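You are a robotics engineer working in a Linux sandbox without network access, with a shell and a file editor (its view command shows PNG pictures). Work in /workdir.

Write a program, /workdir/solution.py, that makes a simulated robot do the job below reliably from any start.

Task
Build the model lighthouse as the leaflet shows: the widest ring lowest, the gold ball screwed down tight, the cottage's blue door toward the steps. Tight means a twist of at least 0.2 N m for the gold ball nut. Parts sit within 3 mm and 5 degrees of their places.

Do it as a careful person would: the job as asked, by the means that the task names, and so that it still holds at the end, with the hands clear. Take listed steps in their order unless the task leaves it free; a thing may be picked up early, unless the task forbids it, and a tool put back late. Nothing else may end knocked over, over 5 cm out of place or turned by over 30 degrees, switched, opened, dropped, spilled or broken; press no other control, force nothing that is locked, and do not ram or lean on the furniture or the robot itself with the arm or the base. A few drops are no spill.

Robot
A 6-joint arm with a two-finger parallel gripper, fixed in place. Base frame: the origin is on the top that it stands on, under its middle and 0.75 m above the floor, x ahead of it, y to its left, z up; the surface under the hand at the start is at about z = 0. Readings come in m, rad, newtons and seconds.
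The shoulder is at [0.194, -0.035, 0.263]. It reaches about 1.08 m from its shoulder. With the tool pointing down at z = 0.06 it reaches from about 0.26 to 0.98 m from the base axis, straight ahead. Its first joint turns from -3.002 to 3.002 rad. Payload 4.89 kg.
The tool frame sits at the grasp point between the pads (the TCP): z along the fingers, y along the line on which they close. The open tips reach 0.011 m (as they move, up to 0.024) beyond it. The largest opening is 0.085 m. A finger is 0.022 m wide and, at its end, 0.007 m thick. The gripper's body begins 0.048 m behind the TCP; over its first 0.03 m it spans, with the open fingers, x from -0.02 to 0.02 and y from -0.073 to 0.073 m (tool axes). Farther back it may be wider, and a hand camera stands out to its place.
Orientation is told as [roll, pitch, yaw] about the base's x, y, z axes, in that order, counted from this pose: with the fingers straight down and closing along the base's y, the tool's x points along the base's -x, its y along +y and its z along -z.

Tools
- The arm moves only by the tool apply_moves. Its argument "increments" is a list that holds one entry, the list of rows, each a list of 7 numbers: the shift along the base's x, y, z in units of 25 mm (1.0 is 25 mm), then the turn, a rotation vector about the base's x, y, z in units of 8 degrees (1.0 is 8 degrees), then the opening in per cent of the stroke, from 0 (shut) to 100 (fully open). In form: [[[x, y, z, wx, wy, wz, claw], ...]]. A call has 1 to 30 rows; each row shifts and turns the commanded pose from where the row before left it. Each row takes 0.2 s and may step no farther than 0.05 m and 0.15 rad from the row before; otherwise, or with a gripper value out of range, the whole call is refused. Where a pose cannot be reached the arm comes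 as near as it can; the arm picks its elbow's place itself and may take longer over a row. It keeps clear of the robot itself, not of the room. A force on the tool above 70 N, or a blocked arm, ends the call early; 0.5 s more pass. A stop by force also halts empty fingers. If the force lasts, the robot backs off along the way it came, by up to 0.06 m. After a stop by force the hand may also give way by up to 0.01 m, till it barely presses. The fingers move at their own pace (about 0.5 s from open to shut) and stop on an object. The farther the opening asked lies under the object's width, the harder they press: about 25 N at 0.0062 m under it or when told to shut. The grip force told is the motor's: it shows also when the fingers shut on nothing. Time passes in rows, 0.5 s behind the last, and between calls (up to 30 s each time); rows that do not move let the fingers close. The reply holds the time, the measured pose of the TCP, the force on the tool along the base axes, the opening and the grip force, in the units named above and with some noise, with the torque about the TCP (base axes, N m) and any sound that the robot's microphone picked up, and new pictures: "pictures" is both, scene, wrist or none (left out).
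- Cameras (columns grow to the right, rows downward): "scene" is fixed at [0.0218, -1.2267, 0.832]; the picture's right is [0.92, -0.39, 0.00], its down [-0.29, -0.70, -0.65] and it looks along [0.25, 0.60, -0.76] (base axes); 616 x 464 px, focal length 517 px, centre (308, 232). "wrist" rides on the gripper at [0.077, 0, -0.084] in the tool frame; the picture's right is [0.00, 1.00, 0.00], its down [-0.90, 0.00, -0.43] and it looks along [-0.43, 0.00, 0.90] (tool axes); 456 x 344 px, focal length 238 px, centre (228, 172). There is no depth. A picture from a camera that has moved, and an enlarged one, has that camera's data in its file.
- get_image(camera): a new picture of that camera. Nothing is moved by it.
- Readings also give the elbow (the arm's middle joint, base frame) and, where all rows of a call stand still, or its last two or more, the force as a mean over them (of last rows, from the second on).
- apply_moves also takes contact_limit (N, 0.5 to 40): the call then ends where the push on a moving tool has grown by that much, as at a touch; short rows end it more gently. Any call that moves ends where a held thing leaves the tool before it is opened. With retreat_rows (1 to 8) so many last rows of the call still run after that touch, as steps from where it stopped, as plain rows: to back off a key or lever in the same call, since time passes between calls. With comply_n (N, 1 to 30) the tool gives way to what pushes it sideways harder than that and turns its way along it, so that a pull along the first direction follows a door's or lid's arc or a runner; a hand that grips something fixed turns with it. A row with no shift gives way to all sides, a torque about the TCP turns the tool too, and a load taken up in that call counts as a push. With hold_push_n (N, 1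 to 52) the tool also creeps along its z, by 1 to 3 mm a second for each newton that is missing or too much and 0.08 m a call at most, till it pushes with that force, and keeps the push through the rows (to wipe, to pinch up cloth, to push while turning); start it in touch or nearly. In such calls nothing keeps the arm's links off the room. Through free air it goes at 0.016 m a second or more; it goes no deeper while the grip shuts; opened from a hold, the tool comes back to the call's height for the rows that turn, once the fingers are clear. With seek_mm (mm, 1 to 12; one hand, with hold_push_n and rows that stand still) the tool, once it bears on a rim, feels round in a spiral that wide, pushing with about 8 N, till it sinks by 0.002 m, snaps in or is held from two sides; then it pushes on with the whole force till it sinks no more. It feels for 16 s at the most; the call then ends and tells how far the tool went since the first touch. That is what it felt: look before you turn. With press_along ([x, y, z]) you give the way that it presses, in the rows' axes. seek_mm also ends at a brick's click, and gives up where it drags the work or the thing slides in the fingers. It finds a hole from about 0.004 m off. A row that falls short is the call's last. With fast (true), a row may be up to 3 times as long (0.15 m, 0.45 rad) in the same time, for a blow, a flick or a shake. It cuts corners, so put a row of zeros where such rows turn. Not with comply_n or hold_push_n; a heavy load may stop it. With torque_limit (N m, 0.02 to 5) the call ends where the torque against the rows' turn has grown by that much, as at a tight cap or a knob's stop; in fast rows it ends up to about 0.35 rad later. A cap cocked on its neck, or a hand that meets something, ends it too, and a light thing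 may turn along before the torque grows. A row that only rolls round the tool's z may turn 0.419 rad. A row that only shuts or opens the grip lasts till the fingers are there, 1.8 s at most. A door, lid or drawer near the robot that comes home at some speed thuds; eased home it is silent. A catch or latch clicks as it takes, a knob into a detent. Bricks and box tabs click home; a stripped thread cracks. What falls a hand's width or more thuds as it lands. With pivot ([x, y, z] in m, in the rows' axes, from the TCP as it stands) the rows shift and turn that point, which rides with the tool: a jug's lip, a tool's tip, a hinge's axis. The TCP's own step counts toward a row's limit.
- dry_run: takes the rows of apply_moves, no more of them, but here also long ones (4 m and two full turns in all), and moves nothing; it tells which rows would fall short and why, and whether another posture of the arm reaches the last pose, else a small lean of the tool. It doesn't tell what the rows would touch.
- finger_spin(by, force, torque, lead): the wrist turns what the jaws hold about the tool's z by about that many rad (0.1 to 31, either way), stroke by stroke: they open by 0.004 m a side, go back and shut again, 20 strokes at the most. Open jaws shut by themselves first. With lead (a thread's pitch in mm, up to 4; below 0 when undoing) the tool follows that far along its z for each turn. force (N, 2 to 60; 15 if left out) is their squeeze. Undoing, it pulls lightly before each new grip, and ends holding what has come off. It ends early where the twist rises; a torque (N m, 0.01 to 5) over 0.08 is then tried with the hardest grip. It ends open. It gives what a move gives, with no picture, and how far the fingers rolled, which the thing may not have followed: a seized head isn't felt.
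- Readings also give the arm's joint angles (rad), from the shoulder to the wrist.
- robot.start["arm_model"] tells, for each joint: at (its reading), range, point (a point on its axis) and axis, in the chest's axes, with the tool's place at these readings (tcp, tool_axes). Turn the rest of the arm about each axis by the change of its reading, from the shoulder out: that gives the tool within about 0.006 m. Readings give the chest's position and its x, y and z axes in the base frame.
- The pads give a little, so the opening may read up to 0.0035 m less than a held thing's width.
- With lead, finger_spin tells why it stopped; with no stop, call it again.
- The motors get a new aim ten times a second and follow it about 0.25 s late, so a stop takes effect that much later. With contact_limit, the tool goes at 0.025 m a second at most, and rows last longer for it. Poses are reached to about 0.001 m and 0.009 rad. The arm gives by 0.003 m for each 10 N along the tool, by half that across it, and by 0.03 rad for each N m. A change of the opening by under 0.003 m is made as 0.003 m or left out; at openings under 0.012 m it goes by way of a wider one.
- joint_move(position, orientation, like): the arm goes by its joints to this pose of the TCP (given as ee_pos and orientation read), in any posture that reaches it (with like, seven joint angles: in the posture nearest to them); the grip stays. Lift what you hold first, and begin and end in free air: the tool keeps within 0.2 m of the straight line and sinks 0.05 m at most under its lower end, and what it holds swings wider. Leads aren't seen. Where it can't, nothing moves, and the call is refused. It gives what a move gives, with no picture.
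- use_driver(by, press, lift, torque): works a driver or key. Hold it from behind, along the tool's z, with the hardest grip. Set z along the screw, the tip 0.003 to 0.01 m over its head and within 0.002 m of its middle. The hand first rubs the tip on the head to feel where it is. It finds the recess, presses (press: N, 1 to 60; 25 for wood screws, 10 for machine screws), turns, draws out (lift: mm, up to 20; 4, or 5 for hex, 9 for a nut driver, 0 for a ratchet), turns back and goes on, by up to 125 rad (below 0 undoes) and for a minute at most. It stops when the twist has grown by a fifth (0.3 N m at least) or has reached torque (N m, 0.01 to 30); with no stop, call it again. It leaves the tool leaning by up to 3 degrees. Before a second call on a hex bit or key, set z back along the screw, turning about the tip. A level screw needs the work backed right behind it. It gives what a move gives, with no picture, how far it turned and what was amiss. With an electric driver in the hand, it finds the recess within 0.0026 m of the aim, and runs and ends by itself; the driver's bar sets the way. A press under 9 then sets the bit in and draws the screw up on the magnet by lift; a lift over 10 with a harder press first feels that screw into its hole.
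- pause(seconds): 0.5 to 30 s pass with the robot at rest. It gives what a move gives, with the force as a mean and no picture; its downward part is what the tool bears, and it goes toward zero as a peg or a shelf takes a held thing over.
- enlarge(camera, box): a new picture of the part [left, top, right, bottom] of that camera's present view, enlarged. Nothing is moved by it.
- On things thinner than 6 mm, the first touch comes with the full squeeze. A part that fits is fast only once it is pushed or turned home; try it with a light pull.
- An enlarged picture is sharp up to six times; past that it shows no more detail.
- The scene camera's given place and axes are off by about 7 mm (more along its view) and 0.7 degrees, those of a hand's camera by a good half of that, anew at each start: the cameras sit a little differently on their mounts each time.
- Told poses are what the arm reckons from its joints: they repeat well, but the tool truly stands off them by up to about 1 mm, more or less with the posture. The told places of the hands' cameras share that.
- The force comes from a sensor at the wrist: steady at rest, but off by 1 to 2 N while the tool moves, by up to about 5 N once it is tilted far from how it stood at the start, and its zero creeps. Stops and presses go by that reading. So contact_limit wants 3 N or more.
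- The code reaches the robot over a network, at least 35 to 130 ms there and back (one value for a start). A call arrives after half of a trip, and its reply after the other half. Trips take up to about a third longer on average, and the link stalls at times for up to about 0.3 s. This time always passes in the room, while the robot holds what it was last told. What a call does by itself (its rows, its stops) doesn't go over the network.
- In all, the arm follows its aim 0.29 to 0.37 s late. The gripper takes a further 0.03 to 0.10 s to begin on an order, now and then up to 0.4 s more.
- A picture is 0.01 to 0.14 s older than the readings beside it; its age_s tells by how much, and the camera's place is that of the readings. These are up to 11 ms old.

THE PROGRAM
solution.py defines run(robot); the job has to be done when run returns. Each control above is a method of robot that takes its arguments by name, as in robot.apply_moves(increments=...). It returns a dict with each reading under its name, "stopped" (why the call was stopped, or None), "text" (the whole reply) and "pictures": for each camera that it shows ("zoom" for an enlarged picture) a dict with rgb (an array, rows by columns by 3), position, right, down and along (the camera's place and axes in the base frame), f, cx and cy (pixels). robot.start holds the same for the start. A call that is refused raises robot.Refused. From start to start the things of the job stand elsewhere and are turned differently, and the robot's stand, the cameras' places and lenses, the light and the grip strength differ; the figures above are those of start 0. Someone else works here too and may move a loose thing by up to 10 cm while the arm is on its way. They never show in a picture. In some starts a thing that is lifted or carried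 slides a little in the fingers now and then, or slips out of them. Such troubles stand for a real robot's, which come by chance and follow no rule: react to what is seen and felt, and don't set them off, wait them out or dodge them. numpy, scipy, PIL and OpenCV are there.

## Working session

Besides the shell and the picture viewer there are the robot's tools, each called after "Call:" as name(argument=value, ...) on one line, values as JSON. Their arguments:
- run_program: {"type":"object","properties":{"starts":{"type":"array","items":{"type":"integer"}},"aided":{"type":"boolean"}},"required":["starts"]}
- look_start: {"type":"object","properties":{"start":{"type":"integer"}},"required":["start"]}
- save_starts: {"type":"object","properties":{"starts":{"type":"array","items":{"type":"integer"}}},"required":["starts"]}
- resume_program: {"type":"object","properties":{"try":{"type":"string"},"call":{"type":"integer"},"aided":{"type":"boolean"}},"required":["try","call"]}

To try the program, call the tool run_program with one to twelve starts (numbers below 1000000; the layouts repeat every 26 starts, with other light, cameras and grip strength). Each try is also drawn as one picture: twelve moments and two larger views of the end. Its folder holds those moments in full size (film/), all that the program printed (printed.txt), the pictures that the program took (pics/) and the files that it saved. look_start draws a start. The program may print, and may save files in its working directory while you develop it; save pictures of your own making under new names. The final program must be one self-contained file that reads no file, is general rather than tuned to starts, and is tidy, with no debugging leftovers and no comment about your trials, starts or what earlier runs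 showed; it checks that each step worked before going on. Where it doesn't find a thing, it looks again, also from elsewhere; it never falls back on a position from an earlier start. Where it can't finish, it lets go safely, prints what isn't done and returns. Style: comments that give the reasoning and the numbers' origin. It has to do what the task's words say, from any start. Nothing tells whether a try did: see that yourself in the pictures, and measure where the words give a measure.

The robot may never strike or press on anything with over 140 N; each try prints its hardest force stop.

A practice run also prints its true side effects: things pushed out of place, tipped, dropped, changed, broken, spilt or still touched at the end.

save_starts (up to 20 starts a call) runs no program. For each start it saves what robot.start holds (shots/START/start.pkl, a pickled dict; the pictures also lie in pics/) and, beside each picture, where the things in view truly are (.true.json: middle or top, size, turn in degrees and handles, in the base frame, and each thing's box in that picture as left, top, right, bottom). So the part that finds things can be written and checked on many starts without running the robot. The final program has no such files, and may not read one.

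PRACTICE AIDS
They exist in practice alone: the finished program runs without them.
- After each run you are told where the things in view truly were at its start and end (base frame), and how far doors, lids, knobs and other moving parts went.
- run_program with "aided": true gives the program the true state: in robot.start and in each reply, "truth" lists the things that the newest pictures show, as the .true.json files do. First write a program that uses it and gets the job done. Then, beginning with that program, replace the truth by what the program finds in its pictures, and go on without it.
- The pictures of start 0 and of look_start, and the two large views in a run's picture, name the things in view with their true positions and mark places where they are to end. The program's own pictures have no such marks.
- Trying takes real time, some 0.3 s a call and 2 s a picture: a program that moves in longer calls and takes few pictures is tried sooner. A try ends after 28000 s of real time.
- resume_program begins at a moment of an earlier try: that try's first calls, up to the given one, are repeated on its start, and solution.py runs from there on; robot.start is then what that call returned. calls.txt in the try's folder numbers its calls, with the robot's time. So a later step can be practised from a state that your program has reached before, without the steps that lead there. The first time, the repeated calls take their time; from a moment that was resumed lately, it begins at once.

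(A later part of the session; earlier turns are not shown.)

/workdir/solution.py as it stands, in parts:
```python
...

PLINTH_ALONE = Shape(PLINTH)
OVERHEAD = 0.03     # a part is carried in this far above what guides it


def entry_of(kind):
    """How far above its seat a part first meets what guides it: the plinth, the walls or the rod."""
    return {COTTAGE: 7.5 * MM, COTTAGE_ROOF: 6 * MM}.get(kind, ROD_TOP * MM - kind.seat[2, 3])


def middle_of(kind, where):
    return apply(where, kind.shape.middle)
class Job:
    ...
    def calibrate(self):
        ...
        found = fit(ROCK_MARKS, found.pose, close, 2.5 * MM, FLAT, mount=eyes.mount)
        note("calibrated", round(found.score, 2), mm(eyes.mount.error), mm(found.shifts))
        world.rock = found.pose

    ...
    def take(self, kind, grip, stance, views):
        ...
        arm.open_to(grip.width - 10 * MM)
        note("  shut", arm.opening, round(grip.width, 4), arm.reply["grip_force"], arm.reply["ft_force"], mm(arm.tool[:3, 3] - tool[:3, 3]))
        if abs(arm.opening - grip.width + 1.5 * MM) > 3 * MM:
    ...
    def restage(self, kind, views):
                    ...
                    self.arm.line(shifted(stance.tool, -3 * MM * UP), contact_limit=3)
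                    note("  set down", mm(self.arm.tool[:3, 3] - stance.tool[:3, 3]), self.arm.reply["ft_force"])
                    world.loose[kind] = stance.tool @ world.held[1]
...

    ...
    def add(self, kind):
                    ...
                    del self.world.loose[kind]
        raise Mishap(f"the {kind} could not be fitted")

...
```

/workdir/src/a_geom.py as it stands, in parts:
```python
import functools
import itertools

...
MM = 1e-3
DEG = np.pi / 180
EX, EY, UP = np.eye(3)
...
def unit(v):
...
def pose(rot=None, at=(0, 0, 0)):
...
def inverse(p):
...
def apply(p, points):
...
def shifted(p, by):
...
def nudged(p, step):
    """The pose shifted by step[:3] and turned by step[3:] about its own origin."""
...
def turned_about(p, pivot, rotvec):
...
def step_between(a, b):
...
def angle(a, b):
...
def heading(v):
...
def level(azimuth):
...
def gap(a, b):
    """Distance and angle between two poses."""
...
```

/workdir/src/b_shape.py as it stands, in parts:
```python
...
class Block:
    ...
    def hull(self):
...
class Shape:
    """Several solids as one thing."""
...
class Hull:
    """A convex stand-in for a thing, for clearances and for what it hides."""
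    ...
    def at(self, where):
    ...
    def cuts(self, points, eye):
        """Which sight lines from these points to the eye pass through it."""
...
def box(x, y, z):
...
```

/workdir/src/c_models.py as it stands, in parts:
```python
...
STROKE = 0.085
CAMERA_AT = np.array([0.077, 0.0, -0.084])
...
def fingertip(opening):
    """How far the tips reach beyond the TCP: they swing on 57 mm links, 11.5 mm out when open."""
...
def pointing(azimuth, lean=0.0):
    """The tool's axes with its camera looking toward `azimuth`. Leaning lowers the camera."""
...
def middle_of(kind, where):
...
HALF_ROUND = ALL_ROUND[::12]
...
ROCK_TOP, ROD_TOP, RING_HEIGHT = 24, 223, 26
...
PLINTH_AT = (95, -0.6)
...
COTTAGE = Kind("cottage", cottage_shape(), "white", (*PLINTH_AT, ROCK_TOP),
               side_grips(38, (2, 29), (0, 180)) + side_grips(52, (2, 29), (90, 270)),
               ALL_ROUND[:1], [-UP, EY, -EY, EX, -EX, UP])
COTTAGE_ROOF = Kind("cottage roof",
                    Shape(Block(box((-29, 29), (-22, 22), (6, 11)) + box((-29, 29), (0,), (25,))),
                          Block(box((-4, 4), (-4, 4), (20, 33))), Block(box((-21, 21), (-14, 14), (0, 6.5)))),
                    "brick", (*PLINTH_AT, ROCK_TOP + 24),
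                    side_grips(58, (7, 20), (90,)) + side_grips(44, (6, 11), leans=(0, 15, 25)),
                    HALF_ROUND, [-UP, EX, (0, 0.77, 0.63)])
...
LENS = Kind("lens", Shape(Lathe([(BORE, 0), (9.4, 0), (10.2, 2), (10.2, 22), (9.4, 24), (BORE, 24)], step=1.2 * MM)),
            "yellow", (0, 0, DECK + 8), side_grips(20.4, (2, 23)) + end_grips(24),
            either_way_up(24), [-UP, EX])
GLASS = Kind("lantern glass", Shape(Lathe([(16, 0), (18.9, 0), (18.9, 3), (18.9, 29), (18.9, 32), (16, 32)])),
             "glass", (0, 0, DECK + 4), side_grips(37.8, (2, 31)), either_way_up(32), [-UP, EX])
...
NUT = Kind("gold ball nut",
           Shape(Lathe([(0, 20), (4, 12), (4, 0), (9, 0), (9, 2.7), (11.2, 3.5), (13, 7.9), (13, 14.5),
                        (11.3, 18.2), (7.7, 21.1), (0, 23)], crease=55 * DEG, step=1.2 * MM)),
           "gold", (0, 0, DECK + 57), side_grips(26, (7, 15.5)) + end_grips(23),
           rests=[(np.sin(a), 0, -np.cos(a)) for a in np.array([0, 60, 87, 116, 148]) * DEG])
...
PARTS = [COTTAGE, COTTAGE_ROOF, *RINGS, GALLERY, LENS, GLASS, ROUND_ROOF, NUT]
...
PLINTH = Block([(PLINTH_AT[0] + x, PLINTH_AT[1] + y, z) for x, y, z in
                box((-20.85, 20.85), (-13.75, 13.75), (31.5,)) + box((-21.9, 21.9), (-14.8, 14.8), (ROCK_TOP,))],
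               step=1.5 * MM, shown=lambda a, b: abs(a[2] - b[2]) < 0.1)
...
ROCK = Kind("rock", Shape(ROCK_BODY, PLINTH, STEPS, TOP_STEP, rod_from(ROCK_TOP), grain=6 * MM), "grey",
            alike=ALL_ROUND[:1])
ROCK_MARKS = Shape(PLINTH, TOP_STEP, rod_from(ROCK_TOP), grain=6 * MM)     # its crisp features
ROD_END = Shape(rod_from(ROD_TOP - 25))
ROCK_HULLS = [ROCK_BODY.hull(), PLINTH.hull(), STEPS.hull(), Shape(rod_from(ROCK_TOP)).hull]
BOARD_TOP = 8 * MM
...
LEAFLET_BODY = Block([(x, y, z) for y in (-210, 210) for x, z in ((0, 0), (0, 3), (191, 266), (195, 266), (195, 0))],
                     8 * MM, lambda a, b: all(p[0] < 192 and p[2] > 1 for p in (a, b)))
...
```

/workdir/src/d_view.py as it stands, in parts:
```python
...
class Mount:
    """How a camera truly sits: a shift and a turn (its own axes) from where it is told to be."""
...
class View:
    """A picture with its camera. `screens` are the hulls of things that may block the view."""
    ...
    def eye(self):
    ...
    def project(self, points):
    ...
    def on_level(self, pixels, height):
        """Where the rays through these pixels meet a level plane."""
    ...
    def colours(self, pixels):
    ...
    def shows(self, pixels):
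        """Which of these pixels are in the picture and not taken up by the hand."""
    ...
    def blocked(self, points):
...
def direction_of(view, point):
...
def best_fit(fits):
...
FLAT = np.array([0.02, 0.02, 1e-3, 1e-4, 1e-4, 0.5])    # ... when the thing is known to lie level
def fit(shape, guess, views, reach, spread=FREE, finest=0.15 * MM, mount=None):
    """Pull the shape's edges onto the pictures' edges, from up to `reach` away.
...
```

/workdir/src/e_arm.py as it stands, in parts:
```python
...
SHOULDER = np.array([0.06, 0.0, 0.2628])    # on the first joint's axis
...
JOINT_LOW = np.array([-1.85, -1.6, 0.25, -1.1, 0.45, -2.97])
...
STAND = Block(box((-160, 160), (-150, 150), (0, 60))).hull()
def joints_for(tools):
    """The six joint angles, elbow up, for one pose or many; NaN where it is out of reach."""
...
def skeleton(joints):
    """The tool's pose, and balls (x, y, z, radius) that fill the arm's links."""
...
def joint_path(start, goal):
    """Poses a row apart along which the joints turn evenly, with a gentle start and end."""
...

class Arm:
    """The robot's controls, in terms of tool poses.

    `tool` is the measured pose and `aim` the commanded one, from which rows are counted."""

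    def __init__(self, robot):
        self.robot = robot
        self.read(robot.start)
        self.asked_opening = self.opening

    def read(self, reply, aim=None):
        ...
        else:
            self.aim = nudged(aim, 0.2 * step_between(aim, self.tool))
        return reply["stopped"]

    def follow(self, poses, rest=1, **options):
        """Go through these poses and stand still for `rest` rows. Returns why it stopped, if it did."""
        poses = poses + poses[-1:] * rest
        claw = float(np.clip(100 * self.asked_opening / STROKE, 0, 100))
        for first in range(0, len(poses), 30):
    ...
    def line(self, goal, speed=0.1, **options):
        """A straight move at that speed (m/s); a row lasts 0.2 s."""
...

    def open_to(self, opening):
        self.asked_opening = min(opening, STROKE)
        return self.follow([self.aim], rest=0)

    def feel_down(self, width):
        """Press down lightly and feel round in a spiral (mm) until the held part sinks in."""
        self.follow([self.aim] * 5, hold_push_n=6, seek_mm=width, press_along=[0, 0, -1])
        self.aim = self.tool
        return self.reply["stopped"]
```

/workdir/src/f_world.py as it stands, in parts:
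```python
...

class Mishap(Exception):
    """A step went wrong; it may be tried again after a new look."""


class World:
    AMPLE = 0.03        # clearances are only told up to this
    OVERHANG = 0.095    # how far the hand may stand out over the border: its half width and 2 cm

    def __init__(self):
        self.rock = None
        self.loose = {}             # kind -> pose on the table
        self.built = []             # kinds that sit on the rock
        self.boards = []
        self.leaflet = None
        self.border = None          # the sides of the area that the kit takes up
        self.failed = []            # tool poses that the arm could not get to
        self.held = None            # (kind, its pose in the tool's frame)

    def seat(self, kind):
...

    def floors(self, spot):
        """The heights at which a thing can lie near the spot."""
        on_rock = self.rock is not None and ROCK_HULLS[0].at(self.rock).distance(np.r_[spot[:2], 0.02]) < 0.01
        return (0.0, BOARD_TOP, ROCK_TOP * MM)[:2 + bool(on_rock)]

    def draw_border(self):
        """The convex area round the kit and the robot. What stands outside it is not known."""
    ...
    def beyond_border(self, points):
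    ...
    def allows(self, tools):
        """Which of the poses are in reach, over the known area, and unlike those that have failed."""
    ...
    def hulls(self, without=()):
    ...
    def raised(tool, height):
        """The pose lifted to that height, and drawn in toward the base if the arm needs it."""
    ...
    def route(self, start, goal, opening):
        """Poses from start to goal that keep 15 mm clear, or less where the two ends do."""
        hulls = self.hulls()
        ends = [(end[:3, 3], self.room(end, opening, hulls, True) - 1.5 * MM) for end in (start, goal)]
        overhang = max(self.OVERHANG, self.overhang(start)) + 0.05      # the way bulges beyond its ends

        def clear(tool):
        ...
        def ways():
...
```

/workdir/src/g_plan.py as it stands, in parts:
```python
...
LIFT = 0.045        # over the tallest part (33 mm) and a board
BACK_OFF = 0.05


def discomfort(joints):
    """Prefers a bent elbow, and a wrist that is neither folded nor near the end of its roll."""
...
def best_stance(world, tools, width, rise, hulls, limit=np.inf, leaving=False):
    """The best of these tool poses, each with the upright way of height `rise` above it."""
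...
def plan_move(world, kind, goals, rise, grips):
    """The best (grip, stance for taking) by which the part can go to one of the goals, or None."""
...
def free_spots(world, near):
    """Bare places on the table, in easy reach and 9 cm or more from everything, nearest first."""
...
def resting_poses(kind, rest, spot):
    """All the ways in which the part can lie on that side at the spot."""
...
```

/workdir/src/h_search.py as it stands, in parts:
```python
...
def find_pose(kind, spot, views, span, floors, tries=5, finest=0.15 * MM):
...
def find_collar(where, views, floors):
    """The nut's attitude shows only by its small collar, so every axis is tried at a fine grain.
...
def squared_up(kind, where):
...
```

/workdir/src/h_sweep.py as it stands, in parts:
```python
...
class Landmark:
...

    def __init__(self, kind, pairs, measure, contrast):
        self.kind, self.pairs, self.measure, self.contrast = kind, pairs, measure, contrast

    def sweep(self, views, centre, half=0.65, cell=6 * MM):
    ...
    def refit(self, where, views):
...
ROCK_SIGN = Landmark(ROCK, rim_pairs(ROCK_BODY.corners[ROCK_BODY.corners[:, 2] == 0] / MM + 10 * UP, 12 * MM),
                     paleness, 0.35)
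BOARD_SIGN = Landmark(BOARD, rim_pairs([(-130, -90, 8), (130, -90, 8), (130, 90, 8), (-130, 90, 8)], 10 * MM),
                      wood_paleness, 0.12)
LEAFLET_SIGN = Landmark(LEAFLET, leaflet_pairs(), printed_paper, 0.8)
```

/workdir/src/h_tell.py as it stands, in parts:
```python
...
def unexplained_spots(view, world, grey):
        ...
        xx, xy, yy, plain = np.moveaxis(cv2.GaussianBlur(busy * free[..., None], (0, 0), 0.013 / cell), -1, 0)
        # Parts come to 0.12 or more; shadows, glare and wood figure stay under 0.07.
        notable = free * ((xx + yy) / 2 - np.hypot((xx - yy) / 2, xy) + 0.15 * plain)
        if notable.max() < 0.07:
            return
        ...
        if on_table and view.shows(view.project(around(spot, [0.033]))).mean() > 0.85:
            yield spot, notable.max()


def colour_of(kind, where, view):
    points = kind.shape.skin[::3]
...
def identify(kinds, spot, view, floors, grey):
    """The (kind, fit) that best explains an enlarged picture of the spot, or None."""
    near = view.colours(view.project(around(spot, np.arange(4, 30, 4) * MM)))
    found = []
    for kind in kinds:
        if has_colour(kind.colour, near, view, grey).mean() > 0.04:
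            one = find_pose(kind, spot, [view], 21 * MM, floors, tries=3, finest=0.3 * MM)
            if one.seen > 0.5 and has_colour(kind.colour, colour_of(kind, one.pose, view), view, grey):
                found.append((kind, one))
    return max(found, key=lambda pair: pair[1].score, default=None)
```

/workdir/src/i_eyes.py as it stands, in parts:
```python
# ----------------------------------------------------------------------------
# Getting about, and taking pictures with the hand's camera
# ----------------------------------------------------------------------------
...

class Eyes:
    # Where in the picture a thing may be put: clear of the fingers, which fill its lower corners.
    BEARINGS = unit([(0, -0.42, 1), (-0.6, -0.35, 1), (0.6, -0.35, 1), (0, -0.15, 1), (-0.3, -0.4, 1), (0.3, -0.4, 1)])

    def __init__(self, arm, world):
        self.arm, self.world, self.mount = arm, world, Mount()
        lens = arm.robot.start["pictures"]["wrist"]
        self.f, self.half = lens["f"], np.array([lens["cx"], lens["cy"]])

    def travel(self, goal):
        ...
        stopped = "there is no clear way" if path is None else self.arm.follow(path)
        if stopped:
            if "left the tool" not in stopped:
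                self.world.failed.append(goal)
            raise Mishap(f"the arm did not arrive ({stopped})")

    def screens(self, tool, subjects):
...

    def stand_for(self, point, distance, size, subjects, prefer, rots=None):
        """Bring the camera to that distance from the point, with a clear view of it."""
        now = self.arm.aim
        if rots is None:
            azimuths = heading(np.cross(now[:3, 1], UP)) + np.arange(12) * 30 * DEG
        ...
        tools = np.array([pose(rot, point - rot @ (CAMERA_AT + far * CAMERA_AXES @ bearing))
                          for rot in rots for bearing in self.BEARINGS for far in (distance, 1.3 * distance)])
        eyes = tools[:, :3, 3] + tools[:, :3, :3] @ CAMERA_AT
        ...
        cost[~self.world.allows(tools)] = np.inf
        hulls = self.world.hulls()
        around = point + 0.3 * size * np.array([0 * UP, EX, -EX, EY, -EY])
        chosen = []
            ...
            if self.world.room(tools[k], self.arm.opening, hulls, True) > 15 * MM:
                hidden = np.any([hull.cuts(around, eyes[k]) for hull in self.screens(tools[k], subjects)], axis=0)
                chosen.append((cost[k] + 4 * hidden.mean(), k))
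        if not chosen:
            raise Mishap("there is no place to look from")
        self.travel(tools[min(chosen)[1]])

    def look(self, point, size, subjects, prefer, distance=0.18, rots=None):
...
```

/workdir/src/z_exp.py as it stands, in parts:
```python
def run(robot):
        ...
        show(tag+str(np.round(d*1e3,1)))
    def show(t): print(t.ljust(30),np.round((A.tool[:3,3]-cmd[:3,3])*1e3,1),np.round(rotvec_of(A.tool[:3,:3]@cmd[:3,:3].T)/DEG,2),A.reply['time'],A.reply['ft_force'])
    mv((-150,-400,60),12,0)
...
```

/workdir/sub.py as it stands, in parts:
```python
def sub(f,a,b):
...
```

```bash
cd /workdir && cp -r src src_bak1 && cat > e1.py <<'EOF'
from sub import sub
# ---- arm: dropped parts are noticed in one place
sub('e_arm.py','''class Arm:
    """The robot's controls, in terms of tool poses.

    `tool` is the measured pose and `aim` the commanded one, from which rows are counted."""

    def __init__(self, robot):
        self.robot = robot
        self.read(robot.start)
        self.asked_opening = self.opening
''','''class Mishap(Exception):
    """A step went wrong; it may be tried again after a new look."""


class Blocked(Mishap):
    """The arm could not get to a pose."""


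class Arm:
    """The robot's controls, in terms of tool poses.

    `tool` is the measured pose and `aim` the commanded one, from which rows are counted."""

    def __init__(self, robot):
        self.robot = robot
        self.asked_opening, self.holding = robot.start["opening"], False
        self.read(robot.start)
''')
sub('e_arm.py','''            self.aim = nudged(aim, 0.2 * step_between(aim, self.tool))
        return reply["stopped"]
''','''            self.aim = nudged(aim, 0.2 * step_between(aim, self.tool))
        # The fingers stop on what they hold, short of the opening asked.
        if self.holding and (self.opening < self.asked_opening + 1.5 * MM or "left the tool" in str(reply["stopped"])):
            self.holding = False
            raise Mishap("it slipped out of the fingers")
        return reply["stopped"]
''')
sub('e_arm.py','''    def open_to(self, opening):
        self.asked_opening = min(opening, STROKE)
        return self.follow([self.aim], rest=0)
''','''    def open_to(self, opening):
        self.asked_opening, self.holding = min(opening, STROKE), False
        self.follow([self.aim], rest=0)

    def grip(self, width):
        """Shut with the full force, and tell whether something of that width is held.

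        The pads give by up to 3.5 mm, so a right grip reads a little under the width."""
        self.open_to(width - 10 * MM)
        self.holding = abs(self.opening - (width - 1.5 * MM)) < 3 * MM
        return self.holding

    def touch_down(self, goal, force):
        """Go slowly toward the goal until the tool touches something. Tells whether it did.

        The force reading jumps by 2 N as the arm moves, so a touch counts when it is felt at rest too."""
        for _ in range(3):
            before = self.reply["ft_force"][2]
            if not self.line(goal, contact_limit=force):
                return False
            if self.reply["ft_force"][2] > before + 1.5:
                break
        return True

    def spin(self, **options):
        """Screw with the wrist, stroke by stroke; it ends with the fingers open. Returns why it stopped."""
        self.holding = False
        stopped = self.read(self.robot.finger_spin(**options))
        self.asked_opening = self.opening
        return stopped
''')
sub('f_world.py','''class Mishap(Exception):
    """A step went wrong; it may be tried again after a new look."""


class World:''','''# Between its stops the hand keeps above any part that may lie somewhere unseen: 33 mm and a board.
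STRAYS = Hull(UP[None], np.array([0.041]), 0 * UP, np.inf)


class World:''')
sub('f_world.py','''        hulls = self.hulls()
        ends =''','''        hulls = self.hulls() + [STRAYS]
        ends =''')
sub('f_world.py','''    def floors(self, spot):
        """The heights at which a thing can lie near the spot."""
        on_rock = self.rock is not None and ROCK_HULLS[0].at(self.rock).distance(np.r_[spot[:2], 0.02]) < 0.01
        return (0.0, BOARD_TOP, ROCK_TOP * MM)[:2 + bool(on_rock)]
''','''    def over_seat(self, kind, spot):
        return np.linalg.norm((spot - self.seat(kind)[:3, 3])[:2]) < 0.02 and spot[2] > kind.seat[2, 3]

    def floors(self, spot):
        """The heights at which a thing can lie near the spot."""
        due = PARTS[len(self.built)]
        if self.over_seat(due, spot):
            return (due.seat[2, 3], due.seat[2, 3] + 5 * MM)
        on_rock = ROCK_HULLS[0].at(self.rock).distance(np.r_[spot[:2], 0.02]) < 0.01
        return (0.0, BOARD_TOP, ROCK_TOP * MM)[:2 + bool(on_rock)]
''')
sub('h_tell.py','''        # Parts come to 0.12 or more; shadows, glare and wood figure stay under 0.07.''','''        # Parts come to 0.12 or more; shadows, glare and wood figure seldom to 0.08.''')
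sub('h_tell.py','notable.max() < 0.07','notable.max() < 0.085')
sub('h_tell.py','yield spot, notable.max()','yield spot')
sub('h_tell.py','''    """The (kind, fit) that best explains an enlarged picture of the spot, or None."""
    near = view.colours(view.project(around(spot, np.arange(4, 30, 4) * MM)))
    found = []
''','''    """Yields each (kind, fit) whose shape and colour can explain an enlarged picture of the spot."""
    near = view.colours(view.project(around(spot, np.arange(4, 30, 4) * MM)))
''')
sub('h_tell.py','''tries=3, finest=0.3 * MM)''','''tries=8 if kind in (LENS, GLASS) else 3, finest=0.3 * MM)''')
sub('h_tell.py','''                found.append((kind, one))
    return max(found, key=lambda pair: pair[1].score, default=None)
''','''                yield kind, one
''')
sub('i_eyes.py','''        if stopped:
            if "left the tool" not in stopped:
                self.world.failed.append(goal)
            raise Mishap(f"the arm did not arrive ({stopped})")
''','''        if stopped:
            self.world.failed.append(goal)
            raise Blocked(f"the arm did not arrive ({stopped})")
''')
sub('i_eyes.py','''    def stand_for(self, point, distance, size, subjects, prefer, rots=None):
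        """Bring the camera to that distance from the point, with a clear view of it."""
        now = self.arm.aim
''','''    def best_stand(self, point, distance, size, subjects, prefer, rots, bearings):
        """The tool pose that puts the camera at that distance from the point, with a clear view of it."""
        now = self.arm.aim
''')
sub('i_eyes.py','''for rot in rots for bearing in self.BEARINGS for far''','''for rot in rots for bearing in bearings for far''')
sub('i_eyes.py','''        hulls = self.world.hulls()
        around = point''','''        hulls = self.world.hulls() + [STRAYS]
        probes = point''')
sub('i_eyes.py','hull.cuts(around, eyes[k])','hull.cuts(probes, eyes[k])')
sub('i_eyes.py','''            raise Mishap("there is no place to look from")
        self.travel(tools[min(chosen)[1]])
''','''            raise Blocked("there is no place to look from")
        return tools[min(chosen)[1]]

    def stand_for(self, point, distance, size, subjects, prefer, rots=None, bearings=ANYWHERE):
        for _ in range(2):
            with contextlib.suppress(Blocked):      # a pose that fails is on record, so the next one differs
                return self.travel(self.best_stand(point, distance, size, subjects, prefer, rots, bearings))
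        self.travel(self.best_stand(point, 1.3 * distance, size, subjects, prefer, None, ANYWHERE))
''')
sub('i_eyes.py','''class Eyes:
    # Where in the picture a thing may be put: clear of the fingers, which fill its lower corners.
    BEARINGS = unit([(0, -0.42, 1), (-0.6, -0.35, 1), (0.6, -0.35, 1), (0, -0.15, 1), (-0.3, -0.4, 1), (0.3, -0.4, 1)])

''','''# Where in the picture a thing may be put: clear of the fingers, which fill its lower corners.
ANYWHERE = unit([(0, -0.42, 1), (-0.6, -0.35, 1), (0.6, -0.35, 1), (0, -0.15, 1), (-0.3, -0.4, 1), (0.3, -0.4, 1)])
CENTRAL = unit([(0, -0.25, 1), (-0.25, -0.25, 1), (0.25, -0.25, 1)])


class Eyes:
''')
sub('a_geom.py','import functools\n','import contextlib\nimport functools\n')
sub('g_plan.py','''def discomfort(joints):''','''def entry_of(kind):
    """How far above its seat a part first meets what guides it: the plinth, the walls or the rod."""
    return {COTTAGE: 7.5 * MM, COTTAGE_ROOF: 6 * MM}.get(kind, ROD_TOP * MM - kind.seat[2, 3])


def discomfort(joints):''')
sub('g_plan.py','''BACK_OFF = 0.05
''','''OVERHEAD = 0.03     # a part is carried in this far above what guides it
BACK_OFF = 0.05
''')
EOF
python3 e1.py
cat > src/j_scout.py <<'EOF'


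# ----------------------------------------------------------------------------
# Keeping the world's record true
# ----------------------------------------------------------------------------

class Scout:
    # High places to look from: how far beyond the table's middle, seen from the robot, and facing where
    # (degrees). On this line the air is free. The second round is for when the first has missed something.
    ROUNDS = [[(-0.2, 90), (0.08, 90), (0.08, -90), (-0.2, -90)],
              [(-0.25, -45), (-0.25, 45), (-0.06, 130), (-0.06, 0), (0.12, 0), (-0.06, -130)]]

    def __init__(self, eyes):
        self.eyes, self.arm, self.world = eyes, eyes.arm, eyes.world
        scene = View(self.arm.robot.start["pictures"]["scene"], Mount())
        self.middle = scene.on_level(scene.centre, 0)       # the fixed camera is aimed at the work
        self.grey = None            # the camera's colour cast
        self.last_seen = {}         # kind -> spot
        self.ruled_out = []         # (kind, spot) that a closer look has not borne out

    def survey(self):
        """Find the rock, the two boards and the leaflet, first from high up and then more exactly."""
        world, views = self.world, []
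        for stations in self.ROUNDS:
            views += self.overview(stations)
            rock, leaflet = (sign.find(views, self.middle, 1) for sign in (ROCK_SIGN, LEAFLET_SIGN))
            boards = BOARD_SIGN.find(views, self.middle, 2)
            if rock and leaflet and len(boards) == 2:
                break
        if not (rock and leaflet):
            raise Mishap("the rock or the leaflet is not to be seen")
        world.rock, world.leaflet, world.boards = rock[0], leaflet[0], boards
        world.draw_border()
        self.calibrate()
        world.leaflet = LEAFLET_SIGN.refit(world.leaflet, views).pose
        world.boards = [BOARD_SIGN.refit(where, views).pose for where in boards]
        world.draw_border()

    def overview(self, stations):
        out, views = unit((self.middle - SHOULDER) * [1, 1, 0]), []
        for beyond, facing in stations:
            rot = pointing(heading(out) + facing * DEG)
            with contextlib.suppress(Blocked):
                tool = pose(rot, self.middle + beyond * out + 0.5 * UP - rot @ CAMERA_AT)
                self.eyes.travel(self.world.raised(tool, 0.4))
                views.append(self.eyes.whole([ROCK]))
        return views

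    def calibrate(self):
        """Find the rock exactly, and how the hand's camera truly sits, with the hand turned five ways."""
        world, eyes = self.world, self.eyes
        middle, plinth, tip = apply(world.rock, np.array([(45, -15, 30), (*PLINTH_AT, 30), (0, 0, ROD_TOP - 8)]) * MM)
        outward = heading(middle - SHOULDER)
        whole, close = [], []
        for turned, lean, far in ((-120, 0, True), (-60, 25, False), (0, -15, True), (60, 0, False), (120, 15, True)):
            rots = [pointing(outward + (turned + a) * DEG, (lean + b) * DEG)
                    for a in (0, -20, 20) for b in (0, -10, 10)]
            point, distance = (middle, 0.36) if far else (plinth, 0.22)
            eyes.stand_for(point, distance, 0.06, [ROCK], from_the_side([], 62 * DEG), rots)
            close.append(eyes.zoom(plinth, 0.08, [ROCK]))
            if far:
                whole.append(eyes.zoom(middle, 0.24, [ROCK]))
                close.append(eyes.zoom(tip, 0.06, [ROCK]))
        found = fit(ROCK.shape, world.rock, whole, 12 * MM, FLAT, 0.8 * MM, eyes.mount)
        found = fit(ROCK_MARKS, found.pose, close, 2.5 * MM, FLAT, mount=eyes.mount)
        note("calibrated", found.score, mm(eyes.mount.error), mm(found.pose[:3, 3]), heading(found.pose[:3, 0]) / DEG)
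        if found.score < 0.3:
            raise Mishap("the rock's plinth and rod are not where they seemed to be")
        world.rock, self.grey = found.pose, self.grey if world.built else grey_of(found.pose, whole)

    def glance(self):
        """Take a wide picture, and put on record the parts in it that are not yet. Returns the view."""
        world, view = self.world, self.eyes.whole()
        for spot in unexplained_spots(view, world, self.grey):
            kinds = [kind for kind in PARTS[len(world.built):] if not any(
                kind is other and np.linalg.norm(spot - there) < 0.02 for other, there in self.ruled_out)]
            if kinds:
                close = self.eyes.zoom(spot, 0.11, PARTS)
                # It takes better evidence to move a part's record than to give it a first one.
                found = [(one.score, kind, one.pose)
                         for kind, one in identify(kinds, spot, close, world.floors(spot), self.grey)
                         if one.score > (0.5 if kind in world.loose else 0.3)]
                note("  spot", mm(spot[:2]), [(str(k), round(s, 2)) for s, k, _ in found])
                if found:
                    _, kind, world.loose[kind] = max(found, key=lambda entry: entry[0])
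                else:
                    self.ruled_out += [(kind, spot) for kind in kinds]
        return view

    def search(self, wanted):
        """Look over the table, the likeliest places first, until the wanted parts are on record."""
        world = self.world
        steps = np.arange(-0.9, 0.9, 0.025)
        cells = apply(world.rock, box(steps, steps, (0.03,)))
        cells = cells[(world.beyond_border(cells) < 0.1) & (STAND.distance(cells) > 0.02)
                      & (LEAFLET_BODY.hull().at(world.leaflet).distance(cells) > 0)]
        likely = [self.last_seen[kind] for kind in wanted if kind in self.last_seen]
        likely = likely or [where[:3, 3] for where in world.boards + [world.rock]][:2]
        far = np.linalg.norm(cells[:, None, :2] - np.array(likely)[:, :2], axis=2).min(1)
        neighbours = np.linalg.norm(cells[:, None] - cells, axis=2) < 0.13
        for distance, prefer in ((0.3, from_above), (0.24, from_the_side([], 60 * DEG))):
            chance = np.exp(-far / 0.06)
            while chance.any():
                if all(kind in world.loose for kind in wanted):
                    return
                best = (neighbours @ chance * (chance > 0)).argmax()
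                with contextlib.suppress(Blocked):
                    self.eyes.stand_for(cells[best], distance, 0.15, [], prefer, bearings=CENTRAL)
                    view = self.glance()
                    chance[covered(view, cells)] = 0
                chance[np.linalg.norm(cells - cells[best], axis=1) < 0.04] = 0
                note("  scan", mm(cells[best][:2]), int((chance > 0).sum()), len(world.loose))
            self.ruled_out = []
        missing = [str(kind) for kind in wanted if kind not in world.loose]
        if missing:
            raise Mishap("not to be found: " + ", ".join(missing))

    def inspect(self, kind):
        """Find a loose part's pose exactly, from above and from the side. Returns the fit and its views."""
        world, eyes = self.world, self.eyes
        size = 2 * kind.shape.radius + 0.03
        for _ in range(6):
            if kind not in world.loose:
                self.search([kind])
            spot = middle_of(kind, world.loose[kind])
            eyes.stand_for(spot, 0.19, size, [kind], from_above, bearings=CENTRAL)
            self.glance()
            if np.linalg.norm(middle_of(kind, world.loose[kind]) - spot) > 0.012:
                continue
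            views = [eyes.zoom(spot, size, [kind])]
            for _ in range(2 if kind is NUT else 1):
                earlier = [direction_of(view, spot) for view in views]
                views.append(eyes.look(spot, size, [kind], from_the_side(earlier, azimuth=self.door_side(kind))))
            found = find_pose(kind, spot, views, 15 * MM, world.floors(spot), 8 if kind in (LENS, GLASS) else 5)
            if kind is NUT:
                found = find_collar(found.pose, views, world.floors(spot))
            note("inspect", kind, found.score, mm(middle_of(kind, found.pose)), "tilt", angle(found.pose[:3, 2], UP) / DEG, mm(found.shifts[0]))
            self.last_seen[kind] = spot
            if found.score > 0.3:
                world.loose[kind] = door_first(found.pose, views) if kind is COTTAGE else squared_up(kind, found.pose)
                return found, views
            self.ruled_out.append((kind, spot))
            del world.loose[kind]
        raise Mishap(f"the {kind} cannot be made out")

    def door_side(self, kind):
        """The cottage is looked at from a long side, on which there is the door or the bare back wall."""
        if kind is not COTTAGE:
            return None
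        where = self.world.loose[kind]
        return heading(where[:3, 1] * np.sign(where[:3, 1] @ (SHOULDER - where[:3, 3])))

    def sight(self, kind, rot):
        """The part's seat as the arm reckons it with the hand turned so, by a view from each side."""
        guide, shape, size = {COTTAGE: (ROCK, PLINTH_ALONE, 0.08), COTTAGE_ROOF: (COTTAGE, COTTAGE.shape, 0.09)}.get(
            kind, (ROCK, ROD_END, 0.05))
        where = self.world.seat(guide)
        point = apply(where, shape.middle)
        views = [self.eyes.look(point, size, [guide], along(side * rot[:, 1]), 0.16, [rot]) for side in (-1, 1)]
        found = fit(shape, where, views, 4 * MM, np.array([4 * MM, 4 * MM, 0.1 * MM, 1e-4, 1e-4, 3 * DEG]))
        note("  sight", found.score, found.seen, mm(apply(found.pose, shape.middle) - point), gap(found.pose, where)[1] / DEG, mm(found.shifts[0]))
        return found.pose @ inverse(guide.seat) @ kind.seat if found.score > 0.4 else None

    def find_rock_again(self):
        world, views = self.world, []
        for stations in self.ROUNDS:
            views += self.overview(stations)
            for world.rock in ROCK_SIGN.find(views, self.middle, 1):
                return self.calibrate()
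        raise Mishap("the rock is not to be seen")

    def sits(self, kind, seat):
        """Whether the part is on its seat: by a picture from here, or if in doubt by two from the side."""
        eyes, spot, size = self.eyes, middle_of(kind, seat), 2 * kind.shape.radius + 0.03
        self.world.loose[kind] = seat
        found = fit(kind.shape, seat, [eyes.zoom(spot, size, [kind])], 2 * MM, np.array([MM] * 3 + [2 * DEG] * 3))
        note("  seated", found.score, found.seen, mm(found.pose[:3, 3] - seat[:3, 3]), gap(found.pose, seat)[1] / DEG)
        if not (found.score > 0.5 and found.seen > 0.5 and is_near(kind, found.pose, seat)):
            views = []
            for _ in range(2):
                earlier = [direction_of(view, spot) for view in views]
                views.append(eyes.look(spot, size, [kind], from_the_side(earlier, 35 * DEG)))
            found = best_fit(fit(kind.shape, shifted(seat, up * UP), views, 4 * MM) for up in (0, 5 * MM))
            note("  seated2", found.score, found.seen, mm(found.pose[:3, 3] - seat[:3, 3]), gap(found.pose, seat)[1] / DEG)
        self.world.loose[kind] = found.pose
        if found.score < 0.3 or is_near(kind, found.pose, seat):
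            del self.world.loose[kind]
        return found.score >= 0.3 and is_near(kind, found.pose, seat)


def is_near(kind, where, seat):
    """The task allows 3 mm and 5 degrees. Heights are read less well, and the ball's lean hardly at all."""
    off = middle_of(kind, where) - middle_of(kind, seat)
    upright = kind is NUT or gap(where, seat)[1] < 4 * DEG
    return upright and np.linalg.norm(off[:2]) < 2.5 * MM and abs(off[2]) < 3.5 * MM


def door_first(where, views):
    """The cottage's pose, turned so that its door is on the -y side.

    Blue less red over their sum is about 0.75 on the door, and under 0 on the white back wall."""
    patch = np.array(box(np.linspace(-2.5, 2.5, 4), (-19,), np.linspace(4, 12, 5))) * MM
    evidence = 0
    for sign, spin in zip((1, -1), HALF_ROUND):
        points = apply(where @ spin, patch)
        for view in views:
            if direction_of(view, points[0]) @ -(where @ spin)[:3, 1] > 0.3:
                red, _, blue = view.colours(view.project(points)).mean(0)
                evidence += sign * ((blue - red) / (blue + red) - 0.3)
    note("door", evidence)
    if abs(evidence) < 0.1:
        raise Mishap("the cottage's door cannot be seen")
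    return where if evidence > 0 else where @ HALF_ROUND[1]
EOF
cat > e2.py <<'EOF'
from sub import sub
sub('h_tell.py','''def colour_of(kind''','''def covered(view, spots):
    """At which of these spots the search for unexplained ones would have noticed a part."""
    rim = np.array([0.042 * level(a) for a in np.arange(8) * np.pi / 4])
    return (view.shows(view.project(spots[:, None] + rim)).all(1) & ~view.blocked(spots)
            & (unit(view.eye[:3, 3] - spots)[:, 2] > 0.68))


def colour_of(kind''')
sub('h_sweep.py','''    def __init__(self, kind, pairs, measure, contrast):
        self.kind, self.pairs, self.measure, self.contrast = kind, pairs, measure, contrast
''','''    def __init__(self, kind, pairs, measure, contrast, least_edges):
        self.kind, self.pairs, self.measure = kind, pairs, measure
        self.contrast, self.least_edges = contrast, least_edges

    def find(self, views, centre, count):
        """The poses of up to `count` of it. A true one shows 0.7 or more of the full contrast."""
        fits = [self.refit(where, views) for score, where in itertools.islice(self.sweep(views, centre), 3)
                if score > 0.62]
        if count == 1:
            fits.sort(key=lambda one: -one.score)
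        return [one.pose for one in fits if one.score > self.least_edges][:count]
''')
sub('h_sweep.py','paleness, 0.35)','paleness, 0.35, 0.3)')
sub('h_sweep.py','wood_paleness, 0.12)','wood_paleness, 0.12, 0.0)')
sub('h_sweep.py','printed_paper, 0.8)','printed_paper, 0.8, 0.3)')
sub('c_models.py','''ROD_END = ''','''PLINTH_ALONE = Shape(PLINTH)
ROD_END = ''')
EOF
python3 e2.py
cat > src/k_job.py <<'EOF'


# ----------------------------------------------------------------------------
# The job
# ----------------------------------------------------------------------------

class Hold:
    """Follows a gripped part by the hand's camera, as it may slide in the fingers.

    One picture tells depth only to a millimetre or two. So the first one is tied to the pose
    at which the part lay, and from then on only the change counts."""

    def __init__(self, eyes, kind, inside):
        self.eyes, self.world, self.kind = eyes, eyes.world, kind
        self.world.held, self.width = (kind, inside), eyes.arm.opening
        self.first_seen, self.first_score = self.see(0)
        change = middle_of(kind, self.first_seen) - middle_of(kind, inside)
        depth = unit(middle_of(kind, inside) - CAMERA_AT)
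        note("  first", self.first_score, mm(change), "depth", mm(change @ depth), np.round(step_between(inside, self.first_seen)[3:] / DEG, 1))
        self.first = shifted(self.first_seen, -np.clip(change @ depth, -3 * MM, 3 * MM) * depth)
        if gap(self.first_seen, inside)[1] < 3 * DEG:
            self.first = shifted(inside, middle_of(kind, self.first) - middle_of(kind, inside))
        self.world.held = (kind, self.first)

    @property
    def inside(self):
        """The part's pose in the tool's frame."""
        return self.world.held[1]

    def see(self, expected_score):
        kind, tool = self.kind, self.eyes.arm.tool
        where = tool @ self.inside
        view = self.eyes.zoom(middle_of(kind, where), 2 * kind.shape.radius + 0.025, [kind])
        spread = np.array([3 * MM] * 3 + [(1 if kind is NUT else 3) * DEG] * 3)
        found = fit(kind.shape, where, [view], 1.5 * MM, spread)
        # A slide goes down or out along the fingers, and may turn the part about the grip.
        starts = [shifted(where, far * way) for far in (3 * MM, 6 * MM, 10 * MM) for way in (-UP, tool[:3, 2])]
        if found.score < 0.8 * expected_score:
            starts += [turned_about(start, middle_of(kind, where), a * DEG * tool[:3, 1])
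                       for a in (-10, 10) for start in (where, starts[0], starts[2])]
        for start in starts if found.score < 0.97 * expected_score else []:
            other = fit(kind.shape, start, [view], 2.5 * MM, spread)
            if other.score > found.score + 0.02:
                found = other
        return inverse(tool) @ found.pose, found.score

    def slid(self):
        """Whether the part has slid since the last look. If so, its new pose goes on record."""
        seen, score = self.see(self.first_score)
        now = seen @ inverse(self.first_seen) @ self.first
        change = middle_of(self.kind, now) - middle_of(self.kind, self.inside)
        depth = unit(middle_of(self.kind, self.inside) - CAMERA_AT)
        across = np.linalg.norm(np.cross(change, depth))
        turned = angle(now[:3, 2], self.inside[:3, 2])
        note("  hold", score, mm(change), "across", mm(across), "turned", turned / DEG, "opening", mm(self.eyes.arm.opening))
        if across < 0.7 * MM and abs(change @ depth) < 2.5 * MM and turned < 2 * DEG:
            return False
        self.world.held = (self.kind, now)
        return True


class Job:
    THREAD = 8 * MM     # the nut's thread takes this far above its seat
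    PITCH = 1.25        # mm, that of M8
    TIGHT = 0.35        # N m: the 0.2 asked for, and room for the wrist's reading

    def __init__(self, robot):
        self.robot = robot
        self.arm, self.world = Arm(robot), World()
        self.eyes = Eyes(self.arm, self.world)
        self.scout = Scout(self.eyes)
        self.hold = None

    def unwind(self):
        """The arm may begin close to the post on its stand; turn it away from that, and rise."""
        joints = joints_for(self.arm.tool)
        joints[0] = max(joints[0], JOINT_LOW[0] + 0.02)
        self.arm.follow(joint_path(self.arm.aim, skeleton(joints)[0]))
        self.eyes.travel(self.world.raised(self.arm.aim, 0.42))

    def take(self, kind, grip, stance, inspected, views):
        arm, world = self.arm, self.world
        planned = world.loose[kind]
        spot = middle_of(kind, planned)
        rise = LIFT + entry_of(kind) * world.over_seat(kind, spot)
        arm.open_to(stance.opening)
        self.eyes.travel(shifted(stance.tool, rise * UP))
        # A last look: it may have been moved meanwhile, and the arm errs a little differently here.
        view = self.eyes.zoom(spot, 2 * kind.shape.radius + 0.03, [kind])
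        alone = fit(kind.shape, planned, [view], 1.5 * MM, np.array([0.7 * MM] * 3 + [0.5 * DEG] * 3))
        where = fit(kind.shape, planned, views + [view], MM, np.array([MM] * 3 + [0.1 * DEG] * 3)).latest
        note("  before", alone.score, alone.seen, mm(middle_of(kind, where) - spot), gap(where, planned)[1] / DEG)
        if alone.score < 0.35 * inspected.score and alone.seen > 0.3:
            del world.loose[kind]
            raise Mishap("it has been moved")
        tool = shifted(stance.tool, middle_of(kind, where) - spot)
        arm.line(shifted(tool, LIFT * UP), rest=0)
        met = arm.touch_down(tool, 6) and arm.tool[2, 3] > tool[2, 3] + 1.5 * MM
        if met or not arm.grip(grip.width):
            note("  failed", met, mm(arm.tool[:3, 3] - tool[:3, 3]), arm.opening)
            arm.open_to(stance.opening)
            arm.line(shifted(tool, rise * UP))
            world.failed.append(tool)
            raise Mishap("the fingers met something on their way down" if met else "the fingers missed it")
        note("  shut", mm(arm.opening), mm(grip.width), arm.reply["grip_force"], arm.reply["ft_force"], mm(arm.tool[:3, 3] - tool[:3, 3]))
        inside = inverse(arm.tool) @ where
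        inside[1, 3] -= middle_of(kind, inside)[1]      # the fingers centre it
        del world.loose[kind]
        self.hold = Hold(self.eyes, kind, inside)
        arm.line(shifted(arm.aim, rise * UP))
        self.hold.slid()

    def stance_for(self, goals, rise):
        """The best stance that brings the part, as it is held, to one of these poses."""
        tools = goals @ inverse(self.hold.inside)
        return best_stance(self.world, tools, self.hold.width, rise, self.world.hulls(), leaving=True)

    def let_go(self, opening):
        self.arm.open_to(opening)
        self.world.held = None
        self.arm.line(shifted(self.arm.aim, -BACK_OFF * self.arm.aim[:3, 2]))

    def lower(self, height):
        """Lower the held part until it rests at that height, feeling round wherever it catches."""
        arm = self.arm

        def left():
            return (arm.tool @ self.hold.inside)[2, 3] - height

        for width in (3, 4, 5):
            touched = arm.touch_down(shifted(arm.aim, -(left() + 5 * MM) * UP), 5)
            note("  down", touched, "left", mm(left()), mm(arm.tool[:2, 3] - self.where_to[:2, 3]), arm.reply["ft_force"], mm(arm.opening))
            # Heights in the hand are good to 2.5 mm; a part that has caught stands 4 mm high or more.
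            if left() < 3 * MM or (self.hold.slid() and left() < 3 * MM):
                return touched
            stopped = arm.feel_down(width)
            note("  seek", (stopped or "")[18:90], "left", mm(left()), mm(arm.tool[:2, 3] - self.where_to[:2, 3]), arm.reply["ft_force"], mm(arm.opening))
        return left() < 3 * MM

    def fit_on(self, kind):
        """Put the held part on its seat. Returns the seat as the arm reckons it there."""
        arm, world, hold = self.arm, self.world, self.hold
        entry = entry_of(kind)
        stance = self.stance_for(world.seat(kind) @ kind.alike, entry + OVERHEAD)
        if stance.tool is None:
            raise Mishap("it cannot be fitted as it is held")
        spin = inverse(world.seat(kind)) @ stance.tool @ hold.inside
        seat = self.scout.sight(kind, stance.tool[:3, :3])
        if seat is None:
            self.scout.find_rock_again()
            raise Mishap("the rock was not where it had been")
        self.eyes.travel(shifted(seat @ spin @ inverse(hold.inside), (entry + OVERHEAD) * UP))
        hold.slid()
        for _ in range(3):
            self.where_to = seat @ spin @ inverse(hold.inside)
            arm.touch_down(shifted(seat @ spin @ inverse(hold.inside), (entry + 7 * MM) * UP), 5)
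            if not hold.slid():
                break
        above = shifted(arm.aim, (OVERHEAD - 7 * MM) * UP)
        if not self.lower(seat[2, 3] + self.THREAD * (kind is NUT)):
            arm.line(above)
            raise Mishap("it did not go down onto its seat")
        if kind is NUT:
            self.screw_down(seat)
        self.let_go(stance.opening)
        return seat

    def screw_down(self, seat):
        """Turn the nut until it is tight. That takes six turns, and a call gives about two and a half."""
        for _ in range(5):
            stopped = self.arm.spin(by=31, force=20, torque=self.TIGHT, lead=self.PITCH)
            left = (self.arm.tool @ self.hold.inside)[2, 3] - seat[2, 3]
            note("  spin", mm(left), mm(self.arm.tool[:3, 3] - self.where_to[:3, 3]), self.arm.reply["text"].split("\n")[-3:], self.arm.reply["time"])
            if stopped:
                break

    def ways_to_lie(self, kind, where):
        """Yields sets of poses on bare spots: upright if it can be, else on its side, else as it is."""
        tilt = angle(where[:3, 2], UP)
        rests = sorted(kind.rests[1:], key=lambda rest: abs(angle(rest, -UP) - min(tilt, 90 * DEG)))
        spots = free_spots(self.world, where[:3, 3])
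        for rest in [kind.rests[0]] + rests[:2 * (tilt > 40 * DEG)]:
            for spot in spots[:40:13]:
                yield resting_poses(kind, rest, spot)

    def set_down(self, choices):
        """Put the held part down in the first of these ways that the grip allows."""
        kind = self.hold.kind
        for goals in choices:
            stance = self.stance_for(goals, LIFT)
            if stance.tool is not None:
                goal = stance.tool @ self.hold.inside
                self.eyes.travel(shifted(stance.tool, LIFT * UP))
                self.hold.slid()
                tool = goal @ inverse(self.hold.inside)
                self.arm.line(shifted(tool, 15 * MM * UP), rest=0)
                self.arm.touch_down(shifted(tool, -5 * MM * UP), 4)
                note("  set down", mm(self.arm.tool[:3, 3] - tool[:3, 3]), self.arm.reply["ft_force"])
                self.world.loose[kind] = goal
                return self.let_go(stance.opening)
        raise Mishap("there is nowhere to put it down")

    def fetch(self, kind):
        """Pick the part up. If no grip suits both ends of its way, it is first set down more handily."""
        world = self.world
        # The wrist can only screw the nut if it is held straight from above.
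        grips = [grip for grip in kind.grips if kind is not NUT or grip.tool[2, 2] < -0.999]
        for _ in range(4):
            seen = self.scout.inspect(kind)
            plan = plan_move(world, kind, world.seat(kind) @ kind.alike, entry_of(kind) + OVERHEAD, grips)
            if plan:
                note("plan", kind, describe(plan))
                return self.take(kind, *plan, *seen)
            for goals in self.ways_to_lie(kind, world.loose[kind]):
                plan = plan_move(world, kind, goals, LIFT, kind.grips)
                if plan:
                    note("restage", kind, mm(goals[0][:3, 3]), angle(goals[0][:3, 2], UP) / DEG, describe(plan))
                    self.take(kind, *plan, *seen)
                    self.set_down([goals])
                    break
            else:
                world.failed.clear()
                raise Mishap("no grip can reach it")
        raise Mishap("it could not be set down handily")

    def put_away(self):
        """Empty the hand: onto a bare spot if there is one."""
        if self.arm.holding:
            self.set_down(self.ways_to_lie(self.hold.kind, self.arm.tool @ self.hold.inside))

    def add(self, kind):
        """Bring one part to its seat, beginning anew after each mishap."""
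        world, scout = self.world, self.scout
        for _ in range(8):
            try:
                self.put_away()
                if world.held:
                    # It has slipped out. Over its seat it may well have fallen into place.
                    spot = scout.last_seen[kind] = middle_of(kind, self.arm.tool @ self.hold.inside)
                    self.let_go(self.hold.width + 5 * MM)
                    if world.over_seat(kind, spot) and kind is not NUT and scout.sits(kind, world.seat(kind)):
                        return
                self.fetch(kind)
                if scout.sits(kind, self.fit_on(kind)):
                    return
                raise Mishap("it is not on its seat")
            except (Mishap, self.robot.Refused) as mishap:
                note("MISHAP call", self.robot.n)
                print(f"Trouble with the {kind}: {mishap}.")
        raise Mishap(f"the {kind} could not be fitted")

    def build(self):
        self.unwind()
        self.scout.survey()
        self.scout.search(PARTS)
        for kind in PARTS:
            self.add(kind)
            self.world.built.append(kind)
            self.world.failed.clear()
        self.eyes.travel(self.world.raised(self.arm.aim, 0.33))


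def run(robot):
    job = Job(robot)
    try:
        job.build()
        print("The lighthouse is built.")
    except (Mishap, robot.Refused) as mishap:
        print(f"Stopped: {mishap}. Not fitted:", ", ".join(map(str, PARTS[len(job.world.built):])) or "none")
        with contextlib.suppress(Mishap, robot.Refused):
            job.put_away()
EOF
cat > src/x_note.py <<'EOF'


def note(*words):
    print(*[round(w, 2) if isinstance(w, float) else w for w in words])


def mm(v):
    return np.round(np.asarray(v) * 1e3, 1).tolist()


def describe(plan):
    g = plan[0]
    return "lean %d tip %s flaw %.2f cost %.2f open %.0f" % (round(np.arctan2(-g.tool[2, 0], -g.tool[2, 2]) / DEG), mm(apply(g.tool, [0, 0, fingertip(g.width)])), g.flaw, plan[1].cost, (plan[1].opening - g.width) / MM)
EOF
cat load.py; ./mk.sh x_note y_dev
```

```text
import glob,pickle,time,sys,json
for _f in sorted(glob.glob('/workdir/src/[a-w]_*.py')): exec(compile(open(_f).read(),_f,'exec'))
from lv import tile
2177 solution.py
```

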